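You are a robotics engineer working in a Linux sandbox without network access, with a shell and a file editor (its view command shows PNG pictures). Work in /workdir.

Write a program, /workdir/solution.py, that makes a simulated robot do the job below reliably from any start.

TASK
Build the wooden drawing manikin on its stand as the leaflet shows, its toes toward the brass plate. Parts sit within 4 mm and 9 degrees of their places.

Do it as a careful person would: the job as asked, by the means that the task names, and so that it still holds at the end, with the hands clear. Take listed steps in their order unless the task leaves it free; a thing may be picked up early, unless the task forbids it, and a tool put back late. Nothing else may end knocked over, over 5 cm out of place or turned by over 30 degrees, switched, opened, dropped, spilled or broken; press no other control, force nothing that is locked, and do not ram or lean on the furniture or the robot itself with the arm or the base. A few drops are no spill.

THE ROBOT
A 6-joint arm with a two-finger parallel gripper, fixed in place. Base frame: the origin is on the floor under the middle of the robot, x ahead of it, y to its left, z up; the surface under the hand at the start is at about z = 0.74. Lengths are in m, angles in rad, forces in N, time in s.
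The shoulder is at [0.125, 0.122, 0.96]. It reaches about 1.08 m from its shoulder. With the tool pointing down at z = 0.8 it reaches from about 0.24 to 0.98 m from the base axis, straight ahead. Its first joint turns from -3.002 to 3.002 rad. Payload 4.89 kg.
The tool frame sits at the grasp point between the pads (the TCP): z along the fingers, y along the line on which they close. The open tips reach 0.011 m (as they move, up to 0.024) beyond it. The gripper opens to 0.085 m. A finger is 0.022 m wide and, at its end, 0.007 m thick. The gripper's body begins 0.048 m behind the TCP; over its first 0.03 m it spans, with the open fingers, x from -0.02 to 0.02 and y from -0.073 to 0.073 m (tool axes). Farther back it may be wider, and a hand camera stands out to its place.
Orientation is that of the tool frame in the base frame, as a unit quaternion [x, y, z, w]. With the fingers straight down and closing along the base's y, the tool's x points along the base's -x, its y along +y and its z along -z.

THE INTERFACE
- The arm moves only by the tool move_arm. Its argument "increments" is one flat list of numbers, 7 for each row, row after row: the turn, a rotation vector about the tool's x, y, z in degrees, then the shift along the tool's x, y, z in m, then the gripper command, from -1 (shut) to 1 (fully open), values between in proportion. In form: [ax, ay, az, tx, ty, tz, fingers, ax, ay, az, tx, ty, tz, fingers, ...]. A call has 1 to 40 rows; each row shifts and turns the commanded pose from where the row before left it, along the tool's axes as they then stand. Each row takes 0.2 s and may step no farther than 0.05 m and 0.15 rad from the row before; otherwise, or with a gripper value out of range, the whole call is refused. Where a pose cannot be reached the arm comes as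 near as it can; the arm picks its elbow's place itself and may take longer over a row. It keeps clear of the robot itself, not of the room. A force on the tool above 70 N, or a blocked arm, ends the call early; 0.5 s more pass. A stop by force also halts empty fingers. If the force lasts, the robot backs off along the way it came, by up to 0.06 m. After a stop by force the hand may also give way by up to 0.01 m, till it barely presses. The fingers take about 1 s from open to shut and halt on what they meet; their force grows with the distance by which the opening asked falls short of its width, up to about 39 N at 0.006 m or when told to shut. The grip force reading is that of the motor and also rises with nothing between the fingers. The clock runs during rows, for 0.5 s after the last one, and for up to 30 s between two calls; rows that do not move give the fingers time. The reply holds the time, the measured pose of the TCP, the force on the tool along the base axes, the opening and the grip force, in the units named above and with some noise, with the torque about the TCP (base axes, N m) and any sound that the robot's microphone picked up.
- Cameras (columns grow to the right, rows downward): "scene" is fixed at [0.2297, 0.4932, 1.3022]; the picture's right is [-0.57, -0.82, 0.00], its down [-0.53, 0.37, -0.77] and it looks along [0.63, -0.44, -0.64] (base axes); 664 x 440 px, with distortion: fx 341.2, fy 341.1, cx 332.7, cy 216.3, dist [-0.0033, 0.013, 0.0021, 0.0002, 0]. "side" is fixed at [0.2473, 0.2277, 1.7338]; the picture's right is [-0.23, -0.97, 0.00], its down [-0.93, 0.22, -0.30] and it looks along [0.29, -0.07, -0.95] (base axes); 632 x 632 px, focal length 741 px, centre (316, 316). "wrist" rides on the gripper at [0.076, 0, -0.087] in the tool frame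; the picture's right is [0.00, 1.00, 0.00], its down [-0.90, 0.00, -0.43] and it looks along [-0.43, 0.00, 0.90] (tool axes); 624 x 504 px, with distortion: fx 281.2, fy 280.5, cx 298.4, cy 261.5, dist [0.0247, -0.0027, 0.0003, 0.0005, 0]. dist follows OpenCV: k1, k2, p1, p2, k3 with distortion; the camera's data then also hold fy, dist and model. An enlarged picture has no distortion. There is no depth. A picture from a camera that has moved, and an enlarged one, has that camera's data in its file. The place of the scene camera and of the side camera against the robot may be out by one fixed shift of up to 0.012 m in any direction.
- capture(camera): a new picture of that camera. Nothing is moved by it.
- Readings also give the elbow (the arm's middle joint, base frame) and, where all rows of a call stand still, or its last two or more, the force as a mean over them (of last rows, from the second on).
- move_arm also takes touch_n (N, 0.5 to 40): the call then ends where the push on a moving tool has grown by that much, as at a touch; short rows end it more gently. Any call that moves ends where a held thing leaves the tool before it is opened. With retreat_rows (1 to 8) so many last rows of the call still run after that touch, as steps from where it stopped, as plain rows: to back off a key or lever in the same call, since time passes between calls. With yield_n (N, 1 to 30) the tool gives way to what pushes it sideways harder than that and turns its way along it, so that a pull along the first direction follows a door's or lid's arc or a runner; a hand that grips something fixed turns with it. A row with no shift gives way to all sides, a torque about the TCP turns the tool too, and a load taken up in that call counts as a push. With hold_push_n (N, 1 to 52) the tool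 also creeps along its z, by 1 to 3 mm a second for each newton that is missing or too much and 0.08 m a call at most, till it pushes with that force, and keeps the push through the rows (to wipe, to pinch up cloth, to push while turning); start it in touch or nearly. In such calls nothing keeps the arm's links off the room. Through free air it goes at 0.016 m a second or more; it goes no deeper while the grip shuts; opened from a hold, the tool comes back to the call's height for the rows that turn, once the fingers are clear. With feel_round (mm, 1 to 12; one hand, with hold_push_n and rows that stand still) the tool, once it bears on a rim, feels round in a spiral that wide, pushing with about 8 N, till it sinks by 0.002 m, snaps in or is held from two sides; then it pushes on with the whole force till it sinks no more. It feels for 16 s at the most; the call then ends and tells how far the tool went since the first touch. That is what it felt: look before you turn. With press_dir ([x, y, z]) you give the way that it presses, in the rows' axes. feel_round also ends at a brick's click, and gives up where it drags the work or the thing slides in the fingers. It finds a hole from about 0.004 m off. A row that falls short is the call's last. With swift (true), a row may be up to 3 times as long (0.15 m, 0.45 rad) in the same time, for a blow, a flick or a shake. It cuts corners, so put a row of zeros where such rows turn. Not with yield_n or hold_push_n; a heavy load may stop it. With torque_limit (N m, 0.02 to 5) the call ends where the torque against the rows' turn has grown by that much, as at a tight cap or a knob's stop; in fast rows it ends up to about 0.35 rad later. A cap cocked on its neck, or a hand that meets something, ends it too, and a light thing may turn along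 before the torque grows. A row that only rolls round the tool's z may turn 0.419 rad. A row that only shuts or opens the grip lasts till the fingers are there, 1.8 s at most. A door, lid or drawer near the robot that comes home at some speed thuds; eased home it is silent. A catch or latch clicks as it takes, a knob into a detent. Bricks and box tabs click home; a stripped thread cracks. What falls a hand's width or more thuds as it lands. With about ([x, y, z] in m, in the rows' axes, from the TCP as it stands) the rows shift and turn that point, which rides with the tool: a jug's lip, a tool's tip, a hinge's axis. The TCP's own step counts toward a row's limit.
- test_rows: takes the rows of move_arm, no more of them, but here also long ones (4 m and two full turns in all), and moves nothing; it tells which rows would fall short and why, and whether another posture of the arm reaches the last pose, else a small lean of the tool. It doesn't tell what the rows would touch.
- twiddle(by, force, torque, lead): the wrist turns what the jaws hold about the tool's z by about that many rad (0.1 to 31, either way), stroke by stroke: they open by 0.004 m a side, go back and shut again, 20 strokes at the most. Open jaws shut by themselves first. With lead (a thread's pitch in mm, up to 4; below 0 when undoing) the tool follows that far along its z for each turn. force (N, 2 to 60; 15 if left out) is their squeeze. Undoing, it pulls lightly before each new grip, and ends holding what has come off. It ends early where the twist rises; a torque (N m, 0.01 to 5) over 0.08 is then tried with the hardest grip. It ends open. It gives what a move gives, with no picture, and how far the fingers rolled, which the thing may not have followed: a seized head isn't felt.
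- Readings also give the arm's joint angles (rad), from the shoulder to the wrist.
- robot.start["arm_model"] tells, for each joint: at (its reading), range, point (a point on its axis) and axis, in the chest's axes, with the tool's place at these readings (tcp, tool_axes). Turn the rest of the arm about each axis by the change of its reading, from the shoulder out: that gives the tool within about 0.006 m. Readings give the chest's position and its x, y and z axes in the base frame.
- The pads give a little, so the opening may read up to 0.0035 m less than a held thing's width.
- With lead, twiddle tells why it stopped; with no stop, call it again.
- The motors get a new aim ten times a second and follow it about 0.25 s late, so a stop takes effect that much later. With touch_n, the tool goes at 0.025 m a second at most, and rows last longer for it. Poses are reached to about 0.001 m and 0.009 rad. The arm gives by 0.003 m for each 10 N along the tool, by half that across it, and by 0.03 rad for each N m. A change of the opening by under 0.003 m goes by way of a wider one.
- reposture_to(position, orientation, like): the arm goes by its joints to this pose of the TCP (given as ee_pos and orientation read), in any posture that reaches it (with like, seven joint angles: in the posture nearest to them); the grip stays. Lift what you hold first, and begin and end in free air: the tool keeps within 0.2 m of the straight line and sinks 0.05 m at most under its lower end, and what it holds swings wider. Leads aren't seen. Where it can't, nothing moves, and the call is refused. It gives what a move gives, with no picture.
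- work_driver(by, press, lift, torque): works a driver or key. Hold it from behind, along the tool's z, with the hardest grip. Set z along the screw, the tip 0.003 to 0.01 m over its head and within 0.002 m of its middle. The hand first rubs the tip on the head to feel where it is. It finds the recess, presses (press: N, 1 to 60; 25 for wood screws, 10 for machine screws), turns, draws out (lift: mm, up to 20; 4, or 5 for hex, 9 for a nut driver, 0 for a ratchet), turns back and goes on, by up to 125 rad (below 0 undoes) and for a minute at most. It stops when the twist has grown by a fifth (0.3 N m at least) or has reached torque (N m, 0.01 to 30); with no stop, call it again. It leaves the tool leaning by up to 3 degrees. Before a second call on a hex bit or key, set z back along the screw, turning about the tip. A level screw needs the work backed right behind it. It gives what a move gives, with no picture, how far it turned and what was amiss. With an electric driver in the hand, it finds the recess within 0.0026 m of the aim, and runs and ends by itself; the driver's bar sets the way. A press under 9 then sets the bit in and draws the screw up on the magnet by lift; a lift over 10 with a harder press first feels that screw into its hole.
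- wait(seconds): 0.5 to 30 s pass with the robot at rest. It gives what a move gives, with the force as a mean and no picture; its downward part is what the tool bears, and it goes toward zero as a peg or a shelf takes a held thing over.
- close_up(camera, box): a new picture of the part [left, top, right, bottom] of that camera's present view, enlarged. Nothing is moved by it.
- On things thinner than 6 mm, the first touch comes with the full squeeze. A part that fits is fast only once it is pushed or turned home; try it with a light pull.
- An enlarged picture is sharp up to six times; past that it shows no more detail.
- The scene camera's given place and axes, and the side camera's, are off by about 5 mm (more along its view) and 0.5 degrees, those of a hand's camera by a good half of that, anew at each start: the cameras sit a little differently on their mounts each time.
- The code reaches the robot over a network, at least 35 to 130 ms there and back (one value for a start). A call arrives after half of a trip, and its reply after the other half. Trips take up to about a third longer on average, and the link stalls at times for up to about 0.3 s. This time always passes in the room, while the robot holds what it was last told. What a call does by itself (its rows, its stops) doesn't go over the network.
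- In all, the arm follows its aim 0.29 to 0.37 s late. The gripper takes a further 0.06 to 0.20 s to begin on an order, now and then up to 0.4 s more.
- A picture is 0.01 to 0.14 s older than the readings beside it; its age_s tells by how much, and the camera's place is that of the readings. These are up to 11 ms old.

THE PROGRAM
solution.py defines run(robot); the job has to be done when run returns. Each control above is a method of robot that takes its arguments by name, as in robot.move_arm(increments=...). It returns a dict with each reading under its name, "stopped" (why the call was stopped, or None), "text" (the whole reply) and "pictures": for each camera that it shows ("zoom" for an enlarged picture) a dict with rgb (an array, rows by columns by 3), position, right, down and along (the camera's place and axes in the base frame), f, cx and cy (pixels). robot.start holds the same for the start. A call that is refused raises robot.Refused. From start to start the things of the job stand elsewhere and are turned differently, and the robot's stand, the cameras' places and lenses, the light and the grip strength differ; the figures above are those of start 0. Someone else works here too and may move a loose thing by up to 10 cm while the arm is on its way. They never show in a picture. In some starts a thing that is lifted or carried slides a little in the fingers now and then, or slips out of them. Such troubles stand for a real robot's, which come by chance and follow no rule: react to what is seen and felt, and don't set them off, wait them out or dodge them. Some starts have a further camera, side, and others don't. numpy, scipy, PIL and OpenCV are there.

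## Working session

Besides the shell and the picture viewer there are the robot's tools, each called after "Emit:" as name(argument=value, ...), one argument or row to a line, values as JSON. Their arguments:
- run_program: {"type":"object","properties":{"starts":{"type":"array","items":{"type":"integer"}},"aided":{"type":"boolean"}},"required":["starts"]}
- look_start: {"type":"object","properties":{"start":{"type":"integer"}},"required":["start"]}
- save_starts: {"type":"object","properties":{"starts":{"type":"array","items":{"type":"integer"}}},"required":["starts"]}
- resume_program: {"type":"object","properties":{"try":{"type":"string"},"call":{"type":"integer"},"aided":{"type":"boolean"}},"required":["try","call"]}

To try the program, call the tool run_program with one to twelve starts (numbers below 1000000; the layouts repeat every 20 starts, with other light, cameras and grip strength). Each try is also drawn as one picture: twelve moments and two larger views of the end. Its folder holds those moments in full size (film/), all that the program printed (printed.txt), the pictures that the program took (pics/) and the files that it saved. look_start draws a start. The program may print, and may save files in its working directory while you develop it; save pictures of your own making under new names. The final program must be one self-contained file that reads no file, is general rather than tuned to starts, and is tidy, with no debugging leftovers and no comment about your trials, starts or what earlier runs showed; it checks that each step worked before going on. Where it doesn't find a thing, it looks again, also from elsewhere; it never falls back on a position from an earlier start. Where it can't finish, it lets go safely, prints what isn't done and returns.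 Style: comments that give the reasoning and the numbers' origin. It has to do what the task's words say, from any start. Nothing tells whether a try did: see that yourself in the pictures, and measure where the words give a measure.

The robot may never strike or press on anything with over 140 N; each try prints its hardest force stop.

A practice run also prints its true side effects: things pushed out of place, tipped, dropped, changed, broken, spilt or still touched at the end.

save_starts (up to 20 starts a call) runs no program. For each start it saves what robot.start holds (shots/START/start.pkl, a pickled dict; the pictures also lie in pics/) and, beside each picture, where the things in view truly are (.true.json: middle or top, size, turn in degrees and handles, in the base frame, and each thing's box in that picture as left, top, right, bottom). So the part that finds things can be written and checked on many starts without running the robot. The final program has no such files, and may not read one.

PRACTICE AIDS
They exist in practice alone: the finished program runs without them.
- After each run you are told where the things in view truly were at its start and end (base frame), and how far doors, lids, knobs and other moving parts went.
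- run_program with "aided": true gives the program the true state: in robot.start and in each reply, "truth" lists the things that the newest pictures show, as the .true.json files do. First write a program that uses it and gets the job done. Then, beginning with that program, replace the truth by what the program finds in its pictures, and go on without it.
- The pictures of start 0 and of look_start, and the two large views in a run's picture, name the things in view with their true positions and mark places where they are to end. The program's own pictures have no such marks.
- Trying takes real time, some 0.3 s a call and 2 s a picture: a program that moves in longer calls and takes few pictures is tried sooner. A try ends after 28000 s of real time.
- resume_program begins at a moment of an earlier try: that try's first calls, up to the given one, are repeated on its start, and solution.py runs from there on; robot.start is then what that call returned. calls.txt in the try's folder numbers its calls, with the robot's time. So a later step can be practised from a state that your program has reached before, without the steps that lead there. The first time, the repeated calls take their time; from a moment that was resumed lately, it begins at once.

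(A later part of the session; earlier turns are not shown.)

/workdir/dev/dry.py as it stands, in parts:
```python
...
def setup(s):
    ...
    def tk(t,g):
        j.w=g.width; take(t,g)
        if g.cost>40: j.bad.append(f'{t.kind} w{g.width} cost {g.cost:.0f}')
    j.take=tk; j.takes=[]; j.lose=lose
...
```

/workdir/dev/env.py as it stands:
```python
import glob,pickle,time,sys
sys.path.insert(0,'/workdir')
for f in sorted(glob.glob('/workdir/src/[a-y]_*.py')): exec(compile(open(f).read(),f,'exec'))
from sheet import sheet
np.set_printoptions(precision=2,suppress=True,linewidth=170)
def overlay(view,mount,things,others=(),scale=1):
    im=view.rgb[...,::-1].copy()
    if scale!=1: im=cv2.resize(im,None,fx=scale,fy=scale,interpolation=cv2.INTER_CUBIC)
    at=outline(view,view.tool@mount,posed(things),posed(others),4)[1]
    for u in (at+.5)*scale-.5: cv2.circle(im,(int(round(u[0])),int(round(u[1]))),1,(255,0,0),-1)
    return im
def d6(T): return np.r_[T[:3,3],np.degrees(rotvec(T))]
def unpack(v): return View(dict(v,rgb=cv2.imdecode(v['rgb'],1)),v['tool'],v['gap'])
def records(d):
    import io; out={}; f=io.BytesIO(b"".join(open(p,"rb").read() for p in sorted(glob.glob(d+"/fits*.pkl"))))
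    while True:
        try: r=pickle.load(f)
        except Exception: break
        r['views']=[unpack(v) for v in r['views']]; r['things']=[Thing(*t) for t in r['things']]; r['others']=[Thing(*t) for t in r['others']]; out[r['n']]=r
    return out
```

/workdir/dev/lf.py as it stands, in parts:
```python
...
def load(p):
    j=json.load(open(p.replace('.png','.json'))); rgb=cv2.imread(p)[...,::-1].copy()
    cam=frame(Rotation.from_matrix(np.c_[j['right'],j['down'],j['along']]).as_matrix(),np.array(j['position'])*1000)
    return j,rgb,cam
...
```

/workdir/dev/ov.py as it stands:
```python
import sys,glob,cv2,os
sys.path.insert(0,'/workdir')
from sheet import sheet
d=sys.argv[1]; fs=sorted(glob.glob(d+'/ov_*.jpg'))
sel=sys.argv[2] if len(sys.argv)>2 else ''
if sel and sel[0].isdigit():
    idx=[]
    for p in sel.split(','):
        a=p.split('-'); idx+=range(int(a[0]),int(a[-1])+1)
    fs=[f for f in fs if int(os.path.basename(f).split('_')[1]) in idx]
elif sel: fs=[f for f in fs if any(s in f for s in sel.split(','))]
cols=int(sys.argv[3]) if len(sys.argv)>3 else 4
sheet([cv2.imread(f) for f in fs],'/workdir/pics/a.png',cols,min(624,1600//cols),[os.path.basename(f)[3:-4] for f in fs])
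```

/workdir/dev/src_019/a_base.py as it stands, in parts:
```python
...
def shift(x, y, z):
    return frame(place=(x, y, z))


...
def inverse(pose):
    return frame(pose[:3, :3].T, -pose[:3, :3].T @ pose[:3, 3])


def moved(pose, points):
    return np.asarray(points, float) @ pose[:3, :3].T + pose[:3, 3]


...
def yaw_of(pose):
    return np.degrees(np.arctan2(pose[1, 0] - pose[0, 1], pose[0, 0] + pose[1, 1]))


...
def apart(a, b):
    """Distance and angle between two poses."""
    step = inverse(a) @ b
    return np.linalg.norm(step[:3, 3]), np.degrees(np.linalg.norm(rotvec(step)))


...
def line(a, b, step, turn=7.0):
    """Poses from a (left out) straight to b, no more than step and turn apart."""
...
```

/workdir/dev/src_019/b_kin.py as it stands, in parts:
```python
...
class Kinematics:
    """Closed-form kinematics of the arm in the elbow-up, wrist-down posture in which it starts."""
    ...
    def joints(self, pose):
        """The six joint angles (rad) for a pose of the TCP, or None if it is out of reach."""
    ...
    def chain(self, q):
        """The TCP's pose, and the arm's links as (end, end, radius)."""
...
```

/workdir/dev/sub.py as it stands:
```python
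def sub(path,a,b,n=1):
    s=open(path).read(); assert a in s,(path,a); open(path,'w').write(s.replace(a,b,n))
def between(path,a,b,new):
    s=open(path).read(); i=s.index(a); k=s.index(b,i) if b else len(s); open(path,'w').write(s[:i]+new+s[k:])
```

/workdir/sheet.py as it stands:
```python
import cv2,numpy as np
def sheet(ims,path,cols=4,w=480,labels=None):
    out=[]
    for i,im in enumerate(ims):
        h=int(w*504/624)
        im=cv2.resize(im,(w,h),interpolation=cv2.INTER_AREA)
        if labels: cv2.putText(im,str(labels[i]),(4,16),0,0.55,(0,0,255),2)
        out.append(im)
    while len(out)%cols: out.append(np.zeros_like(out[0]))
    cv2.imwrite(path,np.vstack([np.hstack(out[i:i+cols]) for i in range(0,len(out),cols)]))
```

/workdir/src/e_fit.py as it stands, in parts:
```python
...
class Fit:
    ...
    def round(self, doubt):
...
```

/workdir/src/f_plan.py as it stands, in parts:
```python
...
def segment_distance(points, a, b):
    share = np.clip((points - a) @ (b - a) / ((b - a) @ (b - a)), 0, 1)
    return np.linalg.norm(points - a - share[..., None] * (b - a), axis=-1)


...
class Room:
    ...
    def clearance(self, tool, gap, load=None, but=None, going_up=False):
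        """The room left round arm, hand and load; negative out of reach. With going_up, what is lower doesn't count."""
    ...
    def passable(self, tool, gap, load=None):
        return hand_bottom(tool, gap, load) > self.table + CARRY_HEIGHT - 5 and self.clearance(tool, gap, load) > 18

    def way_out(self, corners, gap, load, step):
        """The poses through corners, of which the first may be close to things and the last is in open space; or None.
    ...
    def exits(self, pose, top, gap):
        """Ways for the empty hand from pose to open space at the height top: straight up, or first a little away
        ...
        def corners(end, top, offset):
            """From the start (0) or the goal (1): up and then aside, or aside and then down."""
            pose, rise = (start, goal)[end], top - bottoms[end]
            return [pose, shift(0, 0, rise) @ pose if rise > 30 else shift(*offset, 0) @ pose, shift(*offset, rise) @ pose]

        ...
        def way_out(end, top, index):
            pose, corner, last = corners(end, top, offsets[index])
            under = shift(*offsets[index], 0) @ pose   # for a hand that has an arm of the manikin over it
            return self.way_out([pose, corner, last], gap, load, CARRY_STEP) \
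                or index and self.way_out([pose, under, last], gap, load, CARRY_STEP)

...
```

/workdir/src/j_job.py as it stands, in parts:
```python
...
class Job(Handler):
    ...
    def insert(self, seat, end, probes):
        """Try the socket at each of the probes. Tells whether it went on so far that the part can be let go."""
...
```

```bash
cd /workdir; cat > /tmp/t.py <<'E'
exec(open('/workdir/dev/env.py').read())
d='runs/019_start100'; R=records(d); S=pickle.load(open(d+'/states.pkl','rb'))[0]; kin=Kinematics(S['start'])
for a,b in ((24,26),(33,35),(40,42)):
    st=R[a]['things'][0]; A,B=R[a]['views'][0].tool,R[b]['views'][0].tool
    print('stand',st.pose[:3,3],yaw_of(st.pose))
    for T in (A,B):
        print('  tcp in stand',moved(inverse(st.pose),T[:3,3]),'z axis',st.pose[:3,:3].T@T[:3,2],'x axis',st.pose[:3,:3].T@T[:3,0],'q',kin.joints(T))
        print('    rod in tool',moved(inverse(T)@st.pose,[(0,0,z) for z in(120,180,233)]).round().tolist())
        print('    links',[round(segment_distance(moved(st.pose,[(0,0,z) for z in range(20,234,5)]),p,q).min()-r) for p,q,r in kin.chain(kin.joints(T))[1]])
E
python3 /tmp/t.py; sed -n '166,172p;205,210p' runs/019_start100/calls.txt | tr '\n' ';'; python3 dev/ov.py runs/019_start100 24,26,33,35,40,42 3
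```

```text
stand [502.85 169.93 739.95] -88.1887978523999
  tcp in stand [ 69.3  -52.67 116.25] z axis [-0.71  0.   -0.71] x axis [ 0.71 -0.   -0.71] q [-0.52  0.12  2.36  2.    0.92 -2.28]
    rod in tool [[-52.0, -52.0, 46.0], [-94.0, -52.0, 4.0], [-132.0, -52.0, -33.0]]
    links [320, 469, 332, 213, 207, 156]
  tcp in stand [-15.23  -1.57 102.85] z axis [-0.71 -0.   -0.71] x axis [ 0.71 -0.   -0.71] q [-0.27  0.27  2.29  2.26  0.83 -1.99]
    rod in tool [[-1.0, -2.0, -23.0], [-44.0, -2.0, -65.0], [-81.0, -1.0, -103.0]]
    links [335, 439, 248, 131, 117, 64]
stand [521.45 206.61 739.95] -78.80112029494016
  tcp in stand [ 79.27  31.65 116.05] z axis [-0.71  0.   -0.71] x axis [ 0.71  0.   -0.71] q [-0.31  0.39  1.98  1.92  0.9  -2.24]
    rod in tool [[-59.0, 32.0, 53.0], [-101.0, 32.0, 11.0], [-139.0, 31.0, -26.0]]
    links [341, 417, 309, 193, 193, 162]
  tcp in stand [-15.3    1.44 102.85] z axis [-0.71 -0.   -0.7 ] x axis [ 0.7   0.   -0.71] q [-0.17  0.35  2.14  2.15  0.85 -2.06]
    rod in tool [[-1.0, 1.0, -23.0], [-44.0, 1.0, -65.0], [-82.0, 1.0, -103.0]]
    links [360, 435, 244, 127, 116, 65]
stand [513.81 244.08 739.95] -57.66943925717123
  tcp in stand [ 73.23  47.49 118.95] z axis [-0.71  0.   -0.7 ] x axis [ 0.7  -0.   -0.71] q [-0.12  0.54  1.69  1.67  0.98 -2.42]
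    rod in tool [[-52.0, 48.0, 51.0], [-95.0, 48.0, 9.0], [-133.0, 47.0, -29.0]]
    links [333, 374, 285, 181, 179, 159]
  tcp in stand [-14.92   0.2  105.05] z axis [-0.71  0.01 -0.71] x axis [ 0.71  0.   -0.71] q [-0.04  0.42  1.96  1.87  0.95 -2.35]
    rod in tool [[0.0, 0.0, -21.0], [-42.0, -0.0, -64.0], [-80.0, -1.0, -101.0]]
    links [363, 420, 231, 118, 112, 65]
166 240.8 s move_arm;167 248.8 s move_arm;168 248.9 s close_up;169 251.1 s close_up;170 254.3 s move_arm;171 254.5 s close_up;172 255.5 s close_up;205 319.2 s move_arm;206 319.3 s close_up;207 320.4 s close_up;208 323.6 s move_arm;209 323.7 s close_up;210 324.1 s close_up;
```

View /workdir/pics/a.png

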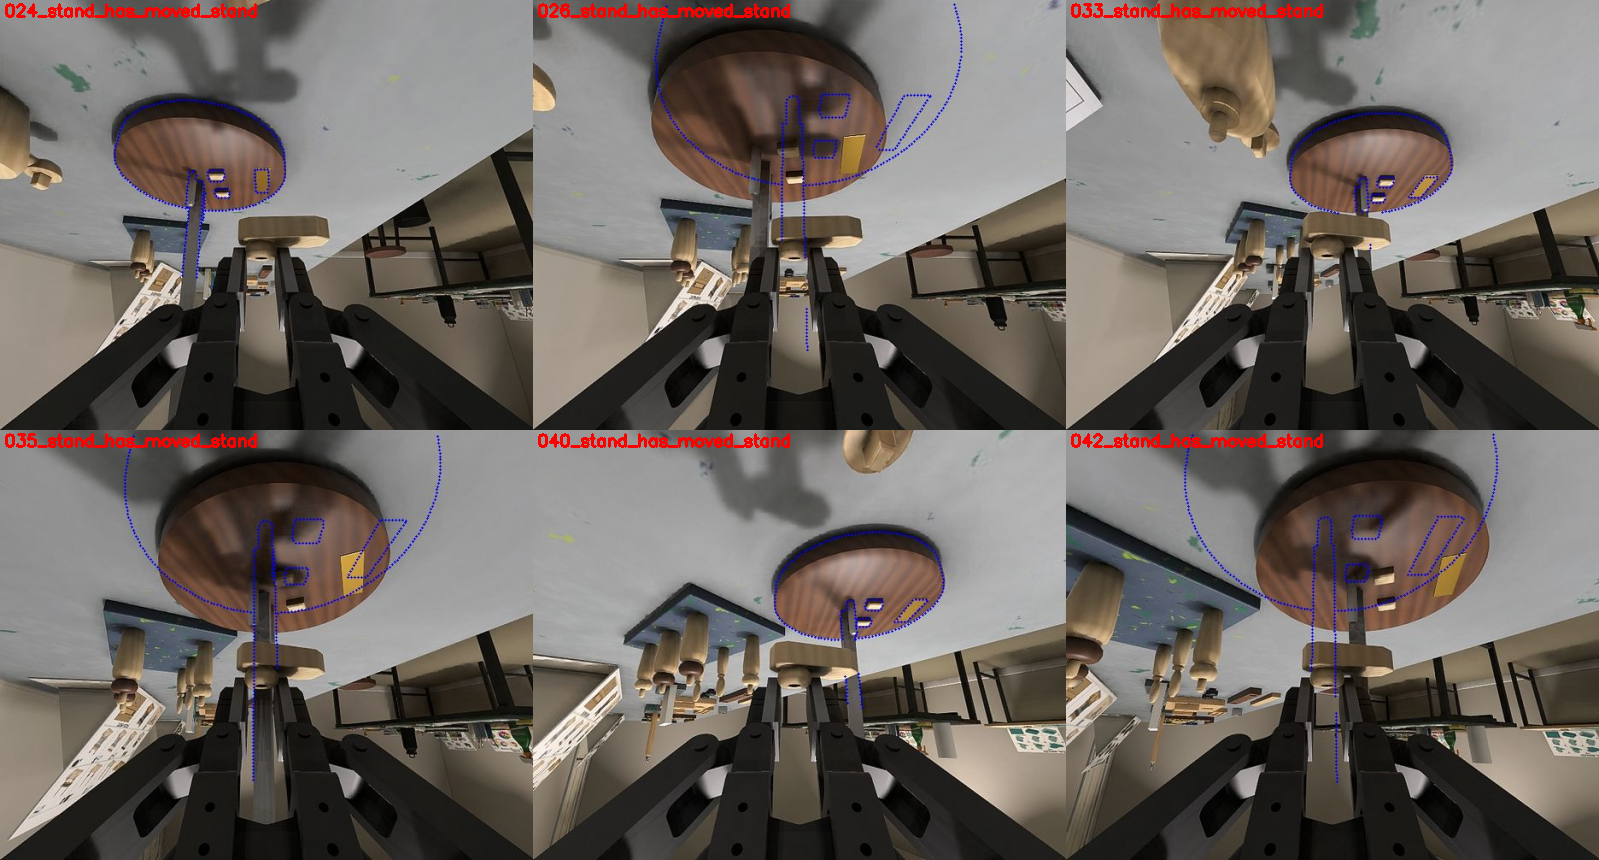

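```bash
cd /workdir; cat > /tmp/e.py <<'E'
import sys; sys.path.insert(0,'/workdir/dev')
from sub import *
between('src/f_plan.py','    def way_out(self, corners','    def exits(','''    def way_out(self, corners, gap, load, step):
        """The poses through corners, of which the first may be close to things and the last is in open space; or None.
        A pause at each corner keeps the lagging arm from cutting it."""
        if not self.passable(corners[-1], gap, load):
            return None
        left = self.clearance(corners[0], gap, load, going_up=True)
        least, poses = np.clip(left / 2, 0.5, 10), [corners[0]]
        grace = 25 if left < 1 else 0   # the way that it has to get clear of what it touches at first
        for a, b in zip(corners, corners[1:]):
            length, gone = apart(a, b)[0], 0
            while gone < length - 1:
                # Steps of little more than the room that is left can't jump the rod.
                gone = min(length, gone + max(left, 0) + 3)
                left = self.clearance(shift(*(b - a)[:3, 3] * gone / length) @ a, gap, load, going_up=b[2, 3] > a[2, 3] - 1)
                if left <= (least if gone > grace else -0.5):
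                    return None
            if length > 1:
                poses, grace = poses + line(a, b, step) + [b] * 2, 0
        return poses

''')
E
python3 /tmp/e.py; sed -i "s/if g.cost>40: j.bad.append(f'{t.kind} w{g.width} cost {g.cost:.0f}')/if g.cost>45: j.bad.append(f'{t.kind} w{g.width} cost {g.cost:.0f}')/" dev/dry.py; (python3 dev/dry.py 9 0 1 2 3 4 5 6 7 8 > /tmp/d1.txt 2>&1 &  python3 dev/dry.py 10 11 12 13 14 15 16 17 18 19 > /tmp/d2.txt 2>&1; wait); cat /tmp/d1.txt /tmp/d2.txt
```

```text
Still running in the background as job /tmp/bash_jobs.1000/cd3e536f9e08 (pid 2693).
```

```bash
cd /workdir; cat /tmp/d1.txt | cut -c1-220 | head -60; echo ----; cat /tmp/d2.txt | cut -c1-220 | head -60; wc src/*.py
```

```text
9 ['foot w17 cost 89', 'foot clear 4.5 q3 2.12', 'thigh clear 8.3 q3 2.73'] stand views 4 over hover [185, 15, 117, 63, 0, 0, 0, 0, 0, 0, 0, 0, 0, 0] move s 491 carry 199 cpu 95
0 [] stand views 4 over hover [27, 32, 15, 55, 0, 0, 0, 0, 0, 0, 0, 0, 0, 0] move s 482 carry 191 cpu 95
1 [] stand views 5 over hover [32, 33, 55, 15, 0, 0, 0, 0, 0, 0, 0, 0, 0, 0] move s 489 carry 196 cpu 83
2 [] stand views 5 over hover [18, 15, 58, 15, 0, 0, 0, 0, 0, 0, 0, 0, 0, 0] move s 475 carry 186 cpu 86
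3 [] stand views 5 over hover [37, 24, 15, 19, 0, 0, 0, 0, 0, 0, 0, 0, 0, 0] move s 491 carry 192 cpu 77
4 ['foot clear 8.7 q3 2.67'] stand views 4 over hover [18, 15, 17, 16, 0, 0, 0, 0, 0, 0, 0, 0, 0, 0] move s 472 carry 177 cpu 77
5 [] stand views 5 over hover [16, 15, 15, 55, 0, 0, 0, 0, 0, 0, 0, 0, 0, 0] move s 486 carry 173 cpu 77
6 ['foot clear 3.4 q3 2.13'] stand views 4 over hover [15, 15, 15, 55, 0, 0, 0, 0, 0, 0, 0, 0, 0, 0] move s 493 carry 181 cpu 77
7 ['half foot 0'] stand views 5 over hover [74, 24, 55, 15, 0, 0, 0, 0, 0, 0, 0, 0, 0, 0] move s 524 carry 217 cpu 116
8 [] stand views 5 over hover [16, 15, 15, 15, 0, 0, 0, 0, 0, 0, 0, 0, 0, 0] move s 466 carry 178 cpu 84
----
10 [] stand views 5 over hover [36, 55, 15, 55, 0, 0, 0, 0, 0, 0, 0, 0, 0, 0] move s 481 carry 188 cpu 89
11 ['half foot 0'] stand views 5 over hover [15, 15, 15, 55, 0, 0, 0, 0, 0, 0, 0, 0, 0, 0] move s 484 carry 193 cpu 98
12 ['half foot 0'] stand views 5 over hover [19, 19, 22, 56, 0, 0, 0, 0, 0, 0, 0, 0, 0, 0] move s 503 carry 208 cpu 95
13 [] stand views 5 over hover [31, 15, 16, 55, 0, 0, 0, 0, 0, 0, 0, 0, 0, 0] move s 516 carry 186 cpu 84
14 [] stand views 5 over hover [21, 17, 15, 55, 0, 0, 0, 0, 0, 0, 0, 0, 0, 0] move s 476 carry 186 cpu 94
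15 [] stand views 5 over hover [21, 64, 55, 117, 0, 0, 0, 0, 0, 0, 0, 0, 0, 0] move s 480 carry 190 cpu 125
16 [] stand views 5 over hover [18, 20, 116, 55, 0, 0, 0, 0, 0, 0, 0, 0, 0, 0] move s 490 carry 175 cpu 111
17 ['foot w17 cost 82', 'foot clear 3.9 q3 1.69'] stand views 5 over hover [16, 32, 56, 15, 0, 0, 0, 0, 0, 0, 0, 0, 0, 0] move s 471 carry 183 cpu 80
18 [] stand views 5 over hover [25, 17, 55, 15, 0, 0, 0, 0, 0, 0, 0, 0, 0, 0] move s 475 carry 178 cpu 101
19 ['foot clear 2.7 q3 1.47'] stand views 4 over hover [15, 17, 16, 55, 0, 0, 0, 0, 0, 0, 0, 0, 0, 0] move s 474 carry 179 cpu 97
   110    356   2757 src/a_base.py
    72    580   4327 src/b_kin.py
   118    642   5586 src/c_arm.py
   213   1467  11089 src/d_shapes.py
   295   2216  16817 src/e_fit.py
   307   2426  17470 src/f_plan.py
   222   1629  12358 src/g_find.py
   364   2514  20547 src/h_look.py
   226   1469  12077 src/i_hand.py
   330   2107  16713 src/j_job.py
    11     39    387 src/z_run.py
  2268  15445 120128 total
```

```bash
cd /workdir; cat src/a_base.py src/b_kin.py src/c_arm.py src/d_shapes.py
```

```text
"""Build the wooden drawing manikin on its stand.

Lengths are in mm and angles in degrees unless a name says otherwise; a pose is a 4 x 4 matrix.
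"""
import collections
import contextlib
import functools
import itertools

import cv2
import numpy as np
from scipy.spatial import ConvexHull
from scipy.spatial.transform import Rotation


class Trouble(Exception):
    """A step did not work out; the text says which."""


class NoWay(Trouble):
    """The hand can't get to where it should."""


class Lost(Trouble):
    """A part is not where it was thought to be."""

    def __init__(self, thing, text):
        super().__init__(f"the {thing.kind} {text}")
        self.thing = thing


class Hopeless(Exception):
    """Looking and trying again has not helped."""


# ---------------------------------------------------------------- poses

def frame(turn=np.eye(3), place=(0, 0, 0)):
    pose = np.eye(4)
    pose[:3, :3] = turn
    pose[:3, 3] = place
    return pose


def shift(x, y, z):
    return frame(place=(x, y, z))


def twist(v):
    """The pose with shift v[:3] and rotation vector v[3:] (rad)."""
    return frame(cv2.Rodrigues(np.asarray(v[3:6], float))[0], v[:3])


def about(axis, degrees):
    v = np.zeros(6)
    v[3 + "xyz".index(axis)] = np.radians(degrees)
    return twist(v)


def upright(place, yaw):
    return shift(*place) @ about("z", yaw)


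def inverse(pose):
    return frame(pose[:3, :3].T, -pose[:3, :3].T @ pose[:3, 3])


def moved(pose, points):
    return np.asarray(points, float) @ pose[:3, :3].T + pose[:3, 3]


def rotvec(pose):
    return Rotation.from_matrix(pose[:3, :3]).as_rotvec()


def yaw_of(pose):
    return np.degrees(np.arctan2(pose[1, 0] - pose[0, 1], pose[0, 0] + pose[1, 1]))


def lean_of(pose):
    return np.degrees(np.arccos(np.clip(pose[2, 2], -1, 1)))


def wrapped(degrees, period=360):
    return (degrees + period / 2) % period - period / 2


def apart(a, b):
    """Distance and angle between two poses."""
    step = inverse(a) @ b
    return np.linalg.norm(step[:3, 3]), np.degrees(np.linalg.norm(rotvec(step)))


def unit(v):
    return np.asarray(v, float) / np.linalg.norm(v)


def pointing(azimuth, tilt):
    """The tool pointing down, its camera side toward the azimuth, its body leaning that way by tilt."""
    return about("z", azimuth) @ about("y", tilt) @ about("x", 180)


def line(a, b, step, turn=7.0):
    """Poses from a (left out) straight to b, no more than step and turn apart."""
    length, angle = apart(a, b)
    count = int(max(1, np.ceil(length / step - 1e-6), np.ceil(angle / turn - 1e-6)))
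    spin = rotvec(inverse(a) @ b)
    return [shift(*(b[:3, 3] - a[:3, 3]) * t) @ a @ twist(np.r_[0, 0, 0, spin * t])
            for t in np.arange(1, count + 1) / count]

# ---------------------------------------------------------------- the arm's kinematics

class Kinematics:
    """Closed-form kinematics of the arm in the elbow-up, wrist-down posture in which it starts."""

    def __init__(self, start):
        model = start["arm_model"]
        point, axis = np.array(model["point"]) * 1000, np.array(model["axis"])
        across, outward, tool = axis[1], -axis[5], axis[6]
        tcp = np.array(model["tcp"]) * 1000
        self.chest = frame(Rotation.from_matrix(np.array(start["chest axes"]).T).as_matrix(),
                           np.array(start["chest position"]) * 1000) @ shift(*point[0][:2], point[1][2])
        self.upper = np.linalg.norm(np.cross(point[3] - point[1], across))
        self.fore = np.linalg.norm(np.cross(point[4] - point[3], across))
        self.offset = (point[5] - point[0]) @ across
        self.wrist = (point[6] - point[5]) @ outward
        self.hand = (tcp - point[5]) @ tool
        # 0.06 rad inside each joint's range leaves room for the small corrections near a goal.
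        self.limits = np.delete(np.array(model["range"]), 2, 0) + [0.06, -0.06]

    def joints(self, pose):
        """The six joint angles (rad) for a pose of the TCP, or None if it is out of reach."""
        pose = inverse(self.chest) @ pose
        x, z = pose[:3, 0], pose[:3, 2]
        centre = pose[:3, 3] - self.hand * z
        radius = np.hypot(centre[0], centre[1])
        if radius < self.offset + 50:
            return None
        q1 = np.arctan2(centre[1], centre[0]) - np.arcsin(self.offset / radius)
        ahead, across = np.array([np.cos(q1), np.sin(q1), 0]), np.array([-np.sin(q1), np.cos(q1), 0])
        if abs(across @ z) > 0.9:
            return None
        outward = unit(np.cross(z, across))
        wrist = centre - self.wrist * outward
        r, h = wrist @ ahead, wrist[2]
        bend = (r * r + h * h - self.upper ** 2 - self.fore ** 2) / (2 * self.upper * self.fore)
        if not -1 < bend < np.cos(0.3):   # straighter than 0.3 rad, the arm is nearly singular
            return None
        q3 = np.arccos(bend)
        q2 = np.arctan2(r, h) - np.arctan2(self.fore * np.sin(q3), self.upper + self.fore * bend)
        if q3 > 2.77 - 0.075 * q2:        # 0.02 rad before test_rows has the wrist meet the arm's own base
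            return None
        q4 = q2 + q3 - np.arctan2(-outward[2], outward @ ahead)
        q = np.array([q1, q2, q3, q4, np.arccos(across @ z), np.arctan2(np.cross(x, outward) @ z, -outward @ x)])
        return q if np.all((q > self.limits[:, 0]) & (q < self.limits[:, 1])) else None

    def chain(self, q):
        """The TCP's pose, and the arm's links as (end, end, radius)."""
        turned = self.chest @ about("z", np.degrees(q[0]))
        upper = turned @ about("y", np.degrees(q[1]))
        fore = upper @ shift(0, 0, self.upper) @ about("y", np.degrees(q[2]))
        wrist = fore @ shift(0, self.offset, self.fore) @ about("y", -np.degrees(q[3]))
        hand = wrist @ shift(self.wrist, 0, 0) @ about("x", 90 - np.degrees(q[4])) @ pointing(180 - np.degrees(q[5]), 0)
        # The tubes and joint housings of a UR5e: 40 mm in radius from the forearm on, 58 mm before it.
        links = [(upper, (0, self.offset, 0), (0, self.offset, self.upper), 58),
                 (fore, (0, -10, 0), (0, self.offset + 20, 0), 58),
                 (fore, (0, 7, 0), (0, 7, self.fore), 42),
                 (fore, (0, -25, self.fore), (0, self.offset, self.fore), 42),
                 (wrist, (-25, 0, 0), (self.wrist, 0, 0), 42),
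                 (hand, (0, 0, -25), (0, 0, 70), 42)]
        return hand @ shift(0, 0, self.hand), [(*moved(pose, [a, b]), radius) for pose, a, b, radius in links]

    def swing(self, a, b, step):
        """Poses from a (left out) to b along a straight line in the joints, which never winds a joint past its end."""
        qa, qb = self.joints(a), self.joints(b)
        if qa is None or qb is None:
            return None
        samples = [self.chain(qa + (qb - qa) * t)[0] for t in np.linspace(0, 1, 7)]
        spans = np.array([apart(p, q) for p, q in zip(samples, samples[1:])]).max(0) * 6
        count = int(max(1, np.ceil(spans[0] / step), np.ceil(spans[1] / 8)))
        return [self.chain(qa + (qb - qa) * t)[0] for t in np.arange(1, count) / count] + [b]

# ---------------------------------------------------------------- the arm and its camera

OPEN = 85.0


class View:
    """One undistorted picture of the wrist camera, with the tool's pose and opening as it was taken."""

    def __init__(self, picture, tool, gap):
        self.rgb, self.tool, self.gap = picture["rgb"], tool, gap
        self.f = picture["f"]
        self.centre = np.array([picture["cx"], picture["cy"]]) - 0.5   # pixel centres lie on whole numbers
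        self.size = np.array(self.rgb.shape[1::-1])

    def without(self, cast):
        """Take a colour cast out."""
        self.rgb = np.clip(self.rgb / cast, 0, 255).round().astype(np.uint8)
        return self

    def pixels(self, points):
        """Where points, given in the camera's frame, lie in the picture."""
        return self.f * points[..., :2] / np.maximum(points[..., 2:], 1.0) + self.centre

    def rays(self, pixels):
        return np.c_[(pixels - self.centre) / self.f, np.ones(len(pixels))]


class Arm:
    """Turns lists of poses into the robot's rows, and keeps track of the pose that is commanded."""

    # The arm stays within 1 mm and 0.009 rad of its aim, about evenly spread.
    SCATTER = np.diag([0.5 ** 2] * 3 + [0.004 ** 2] * 3)

    def __init__(self, robot):
        self.robot = robot
        self.kin = Kinematics(robot.start)
        self.note(robot.start)
        self.aim, self.aim_doubt, self.opening = self.pose, self.SCATTER, OPEN
        self.lens, self.cast = robot.start["pictures"]["wrist"], np.ones(3)
        axes = np.c_[self.lens["right"], self.lens["down"], self.lens["along"]]
        self.mount = inverse(self.pose) @ frame(Rotation.from_matrix(axes).as_matrix(),
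                                                np.array(self.lens["position"]) * 1000)

    def note(self, reply):
        self.pose = frame(Rotation.from_quat(reply["orientation"]).as_matrix(), np.array(reply["ee_pos"]) * 1000)
        self.joints = np.delete(reply["joint angles"], 2)   # the third of the seven readings is always 0
        self.gap = reply["finger_gap"] * 1000
        self.force = np.array(reply.get("mean force", reply["force"]))

    def rows(self, poses):
        rows = []
        for before, pose in zip([self.aim] + poses, poses):
            step = inverse(before) @ pose
            rows += [*np.degrees(rotvec(step)), *step[:3, 3] / 1000, self.opening / OPEN * 2 - 1]
        return [float(value) for value in rows]

    def allows(self, poses):
        """Whether the robot, which alone knows its own body and masts, can go through these poses."""
        sampled = poses[::-(len(poses) // 41 + 1)][::-1]
        return "fall short" not in self.robot.test_rows(increments=self.rows(sampled))["text"]

    def send(self, poses, **options):
        """One call of move_arm. Tells whether it ended at a touch; any other early end is trouble."""
        reply = self.robot.move_arm(increments=self.rows(poses), **options)
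        self.note(reply)
        stopped = reply["stopped"] or next((key for key in reply if "out of reach" in key), None)
        if not stopped:
            back = inverse(poses[-1]) @ self.aim
            carry = np.kron(np.eye(2), back[:3, :3])
            carry[:3, 3:] = np.cross(back[:3, 3], back[:3, :3].T).T
            self.aim, self.aim_doubt = poses[-1], carry @ self.aim_doubt @ carry.T + 0.03 * self.SCATTER
        elif "as much as was asked" in stopped:
            # After a touch the aim lies on the rows' line, as far along as the tool got.
            way = unit(poses[-1][:3, 3] - self.aim[:3, 3] + 1e-9)
            self.aim = shift(*way * (way @ (self.pose[:3, 3] - self.aim[:3, 3]))) @ self.aim
        else:
            self.aim, self.aim_doubt = self.pose, 4 * self.SCATTER
            raise Trouble(f"the arm did not arrive ({stopped})")
        return bool(stopped)

    def learn_aim(self):
        """Rows are steps from an aim that no reading gives, so a Kalman filter learns it from poses in free air."""
        miss = inverse(self.aim) @ self.pose
        gain = self.aim_doubt @ np.linalg.inv(self.aim_doubt + self.SCATTER)
        self.aim = self.aim @ twist(gain @ np.r_[miss[:3, 3], rotvec(miss)])
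        self.aim_doubt = (np.eye(6) - gain) @ self.aim_doubt

    def follow(self, poses, **options):
        """Two still rows at the end make up for the arm's lag of 0.37 s. Tells whether it ended at a touch."""
        poses = poses + [poses[-1]] * 2
        return any(self.send(poses[first:first + 40], **options) for first in range(0, len(poses), 40))

    def travel(self, poses):
        """Go through free air."""
        self.follow(poses)
        self.learn_aim()

    def go(self, goal, step=20):
        self.travel(line(self.aim, goal, step))

    def feel(self, goal, force, step=4):
        """Go straight to goal, unless the push on the tool grows by force (N) first. Tells whether it touched."""
        return self.follow(line(self.aim, goal, step), touch_n=force)

    def rest(self):
        """Stand still for the mean force, which is three times as steady as one reading."""
        self.note(self.robot.wait(seconds=0.5))

    def fingers(self, opening):
        """A row that only works the fingers lasts till they are there."""
        self.opening = min(opening, OPEN)
        self.send([self.aim])

    def picture(self, box=None):
        height, width = self.lens["rgb"].shape[:2]
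        reply = self.robot.close_up(camera="wrist", box=[int(v) for v in box or (0, 0, width, height)])
        return View(reply["pictures"]["zoom"], self.pose, self.gap).without(self.cast)

# ---------------------------------------------------------------- the shapes of the kit
# The sizes were measured from enlarged pictures, to about 0.1 mm. A part's origin is the mouth of its
# socket, its z is up as it sits in the manikin, its x runs from shoulder to shoulder, the toes point to -y.

class Piece:
    """A convex piece of a thing. Edges are looked for only between pieces of different colour."""

    def __init__(self, points, colour):
        self.points, self.colour = np.asarray(points, float), colour
        self.hull = ConvexHull(self.points)
        _, distinct = np.unique(np.round(self.hull.equations, 4), axis=0, return_index=True)
        self.planes = self.hull.equations[distinct]
        self.middle = (self.points.min(0) + self.points.max(0)) / 2
        self.radius = np.linalg.norm(self.points - self.middle, axis=1).max()

    def entry(self, origin, rays):
        """How far along each ray it is entered; infinite for a miss."""
        slope = rays @ self.planes[:, :3].T
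        reach = -(self.planes[:, :3] @ origin + self.planes[:, 3]) / np.where(slope == 0, 1e-12, slope)
        enter = np.where(slope < 0, reach, -np.inf).max(1)
        leave = np.where(slope >= 0, reach, np.inf).min(1)
        return np.where((enter < leave) & (enter > 0), enter, np.inf)

    def skin(self, spacing):
        """Points all over its surface, about spacing apart."""
        points = []
        for corners in self.points[self.hull.simplices]:
            count = int(np.ceil(1.5 * np.linalg.norm(corners - np.roll(corners, 1, 0), axis=1).max() / spacing))
            i, j = np.triu_indices(count + 1)
            points.append(np.c_[i, j - i, count - j] / count @ corners)
        points = np.vstack([self.points] + points)
        return points[np.unique(np.floor(points / spacing), axis=0, return_index=True)[1]]


class Shape:
    def __init__(self, pieces, spacing=2.5):
        self.pieces = pieces
        self.corners = np.vstack([piece.points for piece in pieces])
        self.cloud = np.vstack([piece.skin(spacing) for piece in pieces])
        self.low, self.high = self.corners.min(0), self.corners.max(0)
        self.middle, self.radius = (self.low + self.high) / 2, np.linalg.norm(self.high - self.low) / 2
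        volumes = [piece.hull.volume for piece in pieces]
        self.mass_centre = np.average([piece.points.mean(0) for piece in pieces], axis=0, weights=volumes)


def turned(rings, colour="wood", at=np.eye(4), sides=32, squareness=2.0):
    """A piece through rings (z, radius) or (z, half width, half depth)."""
    angle = np.arange(sides) * 2 * np.pi / sides
    c, s = np.cos(angle), np.sin(angle)
    scale = (abs(c) ** squareness + abs(s) ** squareness) ** (-1 / squareness)
    points = [np.c_[ring[1] * c * scale, ring[-1] * s * scale, np.full(sides, ring[0])] for ring in rings]
    return Piece(moved(at, np.vstack(points)), colour)


def block(rings, colour="wood", at=np.eye(4)):
    """A piece through rectangles (z, half width, half depth)."""
    return Piece(moved(at, [(i * x, j * y, z) for z, x, y in rings for i in (1, -1) for j in (1, -1)]), colour)


def peg(z, x=0):
    return turned([(z - 1, 3), (z + 8.2, 3), (z + 10, 1.6)], at=shift(x, 0, 0), sides=16)


def slot(z):
    return block([(z - 0.1, 2.25, 5.25), (z + 0.02, 2.25, 5.25)], "hole")


def sideways(z):
    return shift(0, 0, z) @ about("y", 90)


def stand_shape():
    pieces = [turned([(0, 70), (16, 70), (20, 65)], "dark", shift(0, -6, 0), sides=48),
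              block([(20, 19.7, 5.7), (20.6, 19.7, 5.7)], "brass", shift(0, -56, 0)),
              block([(20, 2, 5), (229, 2, 5), (233, 0.6, 3)], "steel")]
    for x in (-16, 16):
        pieces += [block([(20, 4, 6), (24, 4, 6), (26, 3.3, 5.3)], at=shift(x, -19, 0)),
                   turned([(20, 3), (48, 3), (50, 1.6)], "steel", shift(x, 0, 0), sides=16)]
    return Shape(pieces, 3.0)


def chest_shape():
    pieces = [turned([(0, 18.9, 12.1), (13.9, 24.2, 14.2), (33.1, 28.7, 16.65), (39.2, 28.8, 16.95),
                      (46.2, 25.3, 15)], squareness=2.6),
              turned([(46, 6.7), (57.15, 6.7)]), peg(57.15)]
    for side in (-1, 1):
        pieces += [turned([(23.3, 4.3), (26, 8.4), (29.7, 10.36), (34.07, 10.96)], at=shift(42 * side, 0, 0)),
                   block([(32, 4, 2.77), (42.6, 4, 2.77), (44.1, 3, 1.77)], at=shift(42 * side, 0, 0)),
                   turned([(25 * side, 4.5), (35 * side, 4.5)], at=sideways(29.2), sides=16)]
    return Shape(pieces)


LEAFLET_LEAN = np.tan(np.radians(30))


def leaflet_shape():
    """An A3 page that leans back toward +y from the middle of its foot, and its prop: a tent with open ends."""
    sides = [((0, 7), (148.5, 264), "paper"), ((150, 262), (191, 0), "none"), ((1, 0), (191, 0), "none")]
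    return Shape([Piece([(x, y + d, z + d) for x in (-210, 210) for y, z in ends for d in (0, 1)], colour)
                  for *ends, colour in sides], 8.0)


SOLE = [(4.8, 11.8), (8.8, 6.9), (10.8, -27.1), (5.75, -34.9)]
SHAPES = {
    "stand": stand_shape(),
    "foot": Shape([Piece([(side * x, y, z) for x, y in SOLE for side in (1, -1) for z in (0, 11.7)], "wood"),
                   turned([(11, 6), (13.5, 8), (16.4, 8.5), (18.9, 8.06), (20, 7.05)]),
                   turned([(19.9, 3.2), (20.02, 3.2)], "hole", sides=16)]),
    "shin": Shape([turned([(0, 7.3), (3, 7.5), (33.4, 9.7), (44.3, 9.2), (46.1, 7.1)]),
                   turned([(46, 6.3), (49, 8.76), (52.5, 9.83), (56.1, 9.15), (58, 7.6)]), peg(58)]),
    "thigh": Shape([turned([(0, 9.27), (3.2, 9.98), (38.1, 12.36), (46.2, 11.25), (48.3, 8.7)]),
                    turned([(48.2, 7.5), (51.35, 10.08), (54.4, 11.02), (58.3, 10), (60, 8.14)], "dark"), peg(60)]),
    "pelvis": Shape([turned([(0, 28.1, 14.7), (2.8, 28.7, 16.06), (11.2, 28.95, 16.1), (24, 25.2, 14),
                             (28, 19.7, 10.9)], squareness=2.6), slot(28)]),
    "waist ball": Shape([turned([(0, 9.6), (3.7, 12.1), (9, 13.2), (14, 12.15), (18, 9.5)]), slot(18)]),
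    "chest": chest_shape(),
    "head": Shape([turned([(0, 7.17), (4.5, 10.26), (12.4, 12.8), (21.85, 14.3), (30, 13.45), (36, 10.54),
                           (39.2, 6), (40, 2.5)])]),
    "upper arm": Shape([turned([(0, 10.5), (2.7, 10.96), (8.2, 10.4), (11.95, 8.4), (13.7, 6.35), (15.66, 1.64)]),
                        turned([(8, 5.8), (16, 7.5), (36, 7.5), (47, 5.64)], at=sideways(7.62), sides=24),
                        turned([(0, 5.1), (3.1, 7.5), (8.4, 8.33), (14.57, 6.6)], at=shift(52, 0, 0)),
                        peg(14.57, 52)]),
    "forearm": Shape([turned([(0, 6.9), (2, 7.06), (13.9, 7.43), (33.8, 5.83), (35.9, 3.93)]),
                      turned([(35.8, 3.3), (38.3, 5.25), (40.8, 3.65)]),
                      turned([(40.8, 4.2, 2.8), (45.7, 7.8, 3.7), (52.7, 8.5, 3.7), (60.9, 7, 2.9), (65, 3, 1.06)],
                             sides=24)]),
    "rack": Shape([block([(0, 90, 60), (12, 90, 60)], "blue")], 4.0),
    "leaflet": leaflet_shape(),
}


EITHER_WAY, ROUND = (0, 180), range(0, 360, 15)
# The turns about its own z after which a part looks and fits the same.
ALIKE = {"foot": [0], "shin": ROUND, "thigh": ROUND, "pelvis": EITHER_WAY, "waist ball": EITHER_WAY,
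         "chest": EITHER_WAY, "head": ROUND, "upper arm": [0], "forearm": EITHER_WAY}


# The ways in which a part can lie: which of its axes is then roughly up. Its first is the way that it sits.
LYING = {"foot": ["+z", "+x", "-x", "-z"], "shin": ["+z", "+y"], "thigh": ["+z", "+y"], "pelvis": ["+z", "+y", "-z"],
         "waist ball": ["+z", "+y", "+x"], "chest": ["+z", "+y"], "head": ["+z", "+y"],
         "upper arm": ["+z", "+y", "-y"], "forearm": ["+z", "+y"]}


@functools.cache
def rests(kind):
    """The poses in which a part lies still on the plane z = 0, its centre of mass over the origin."""
    shape, poses = SHAPES[kind], []
    corners = shape.corners - shape.mass_centre
    for sign, axis in LYING[kind]:
        up = np.eye(3)["xyz".index(axis)] * (1 if sign == "+" else -1)
        pose = frame(Rotation.align_vectors([[0, 0, 1]], [up])[0].as_matrix())
        for _ in range(100):   # tip it by half degrees for as long as that lowers it more than a facet's edge would
            pose = max([shift(0, 0, 0.002) @ pose] + [about(tip, angle) @ pose for tip in "xy" for angle in (-0.5, 0.5)],
                       key=lambda tipped: moved(tipped, corners)[:, 2].min())
            pose[:3, 3] = 0
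        poses.append(shift(0, 0, -moved(pose, corners)[:, 2].min()) @ pose @ shift(*-shape.mass_centre))
    return poses


# Let go with this tilt, a part drops into its rest: about half the angle at which it would tip the other way.
RIGHTS_ITSELF = {"foot": 27, "pelvis": 25, "waist ball": 22, "upper arm": 25, "chest": 10, "head": 8}


def landings(kind, rest):
    """The poses on the plane z = 0 in which a part may be let go so as to end in rest."""
    tilt = RIGHTS_ITSELF.get(kind)
    poses = [rest] + [rest @ about(axis, sign * tilt) for axis in "xy" for sign in (1, -1) if tilt and abs(rest[2, "xy".index(axis)]) < 0.5]
    return [shift(0, 0, -moved(pose, SHAPES[kind].corners)[:, 2].min()) @ pose for pose in poses]


class Thing:
    """A shape at a pose in the base frame."""

    def __init__(self, kind, pose):
        self.kind, self.shape, self.pose = kind, SHAPES[kind], pose

    @property
    def middle(self):
        return moved(self.pose, self.shape.middle)

    @property
    def corners(self):
        return moved(self.pose, self.shape.corners)


def fingertip(gap):
    """How far the tips reach beyond the TCP: the fingers swing on links 57.5 mm long, from 11 mm when open."""
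    return np.sqrt(57.5 ** 2 - (gap / 2 - 5.5) ** 2) - 33


def hand_boxes(gap):
    """The hand as boxes (low corner, high corner) in the tool frame, for its half at y > 0."""
    tip, pad = fingertip(gap), gap / 2
    return np.array([[(-11, pad, tip - 38), (11, pad + 7.5, tip)],                  # pad
                     [(-11, pad + 5, tip - 38), (11, pad + 13, tip - 8)],           # back of the finger
                     [(-14, pad + 1, tip - 55), (14, pad + 31, tip - 36)],          # knuckle
                     [(-20, pad / 2 + 3, -70), (20, pad + 16, tip - 48)],           # inner link
                     [(-14, pad, -95), (14, 56 + 0.4 * pad, tip - 55)],             # outer link
                     [(-20, -1, -95), (20, 40, -48)],                               # palm
                     [(-38, -1, -175), (38, 42, -78)],                              # body
                     [(-56, -1, -128), (-30, 20, -78)],                             # box on its back
                     [(30, -1, -140), (102, 20, -80)]])                             # camera and bracket


@functools.cache
def finger_pieces(gap):
    """What of the hand its own camera can see, a little oversize."""
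    pieces = []
    for low, high in hand_boxes(gap)[:6] + np.array([[-1], [1]]):
        corners = np.array(list(itertools.product(*zip(low, high))))
        pieces += [Piece(corners * [1, side, 1], "hand") for side in (1, -1)]
    return pieces
```

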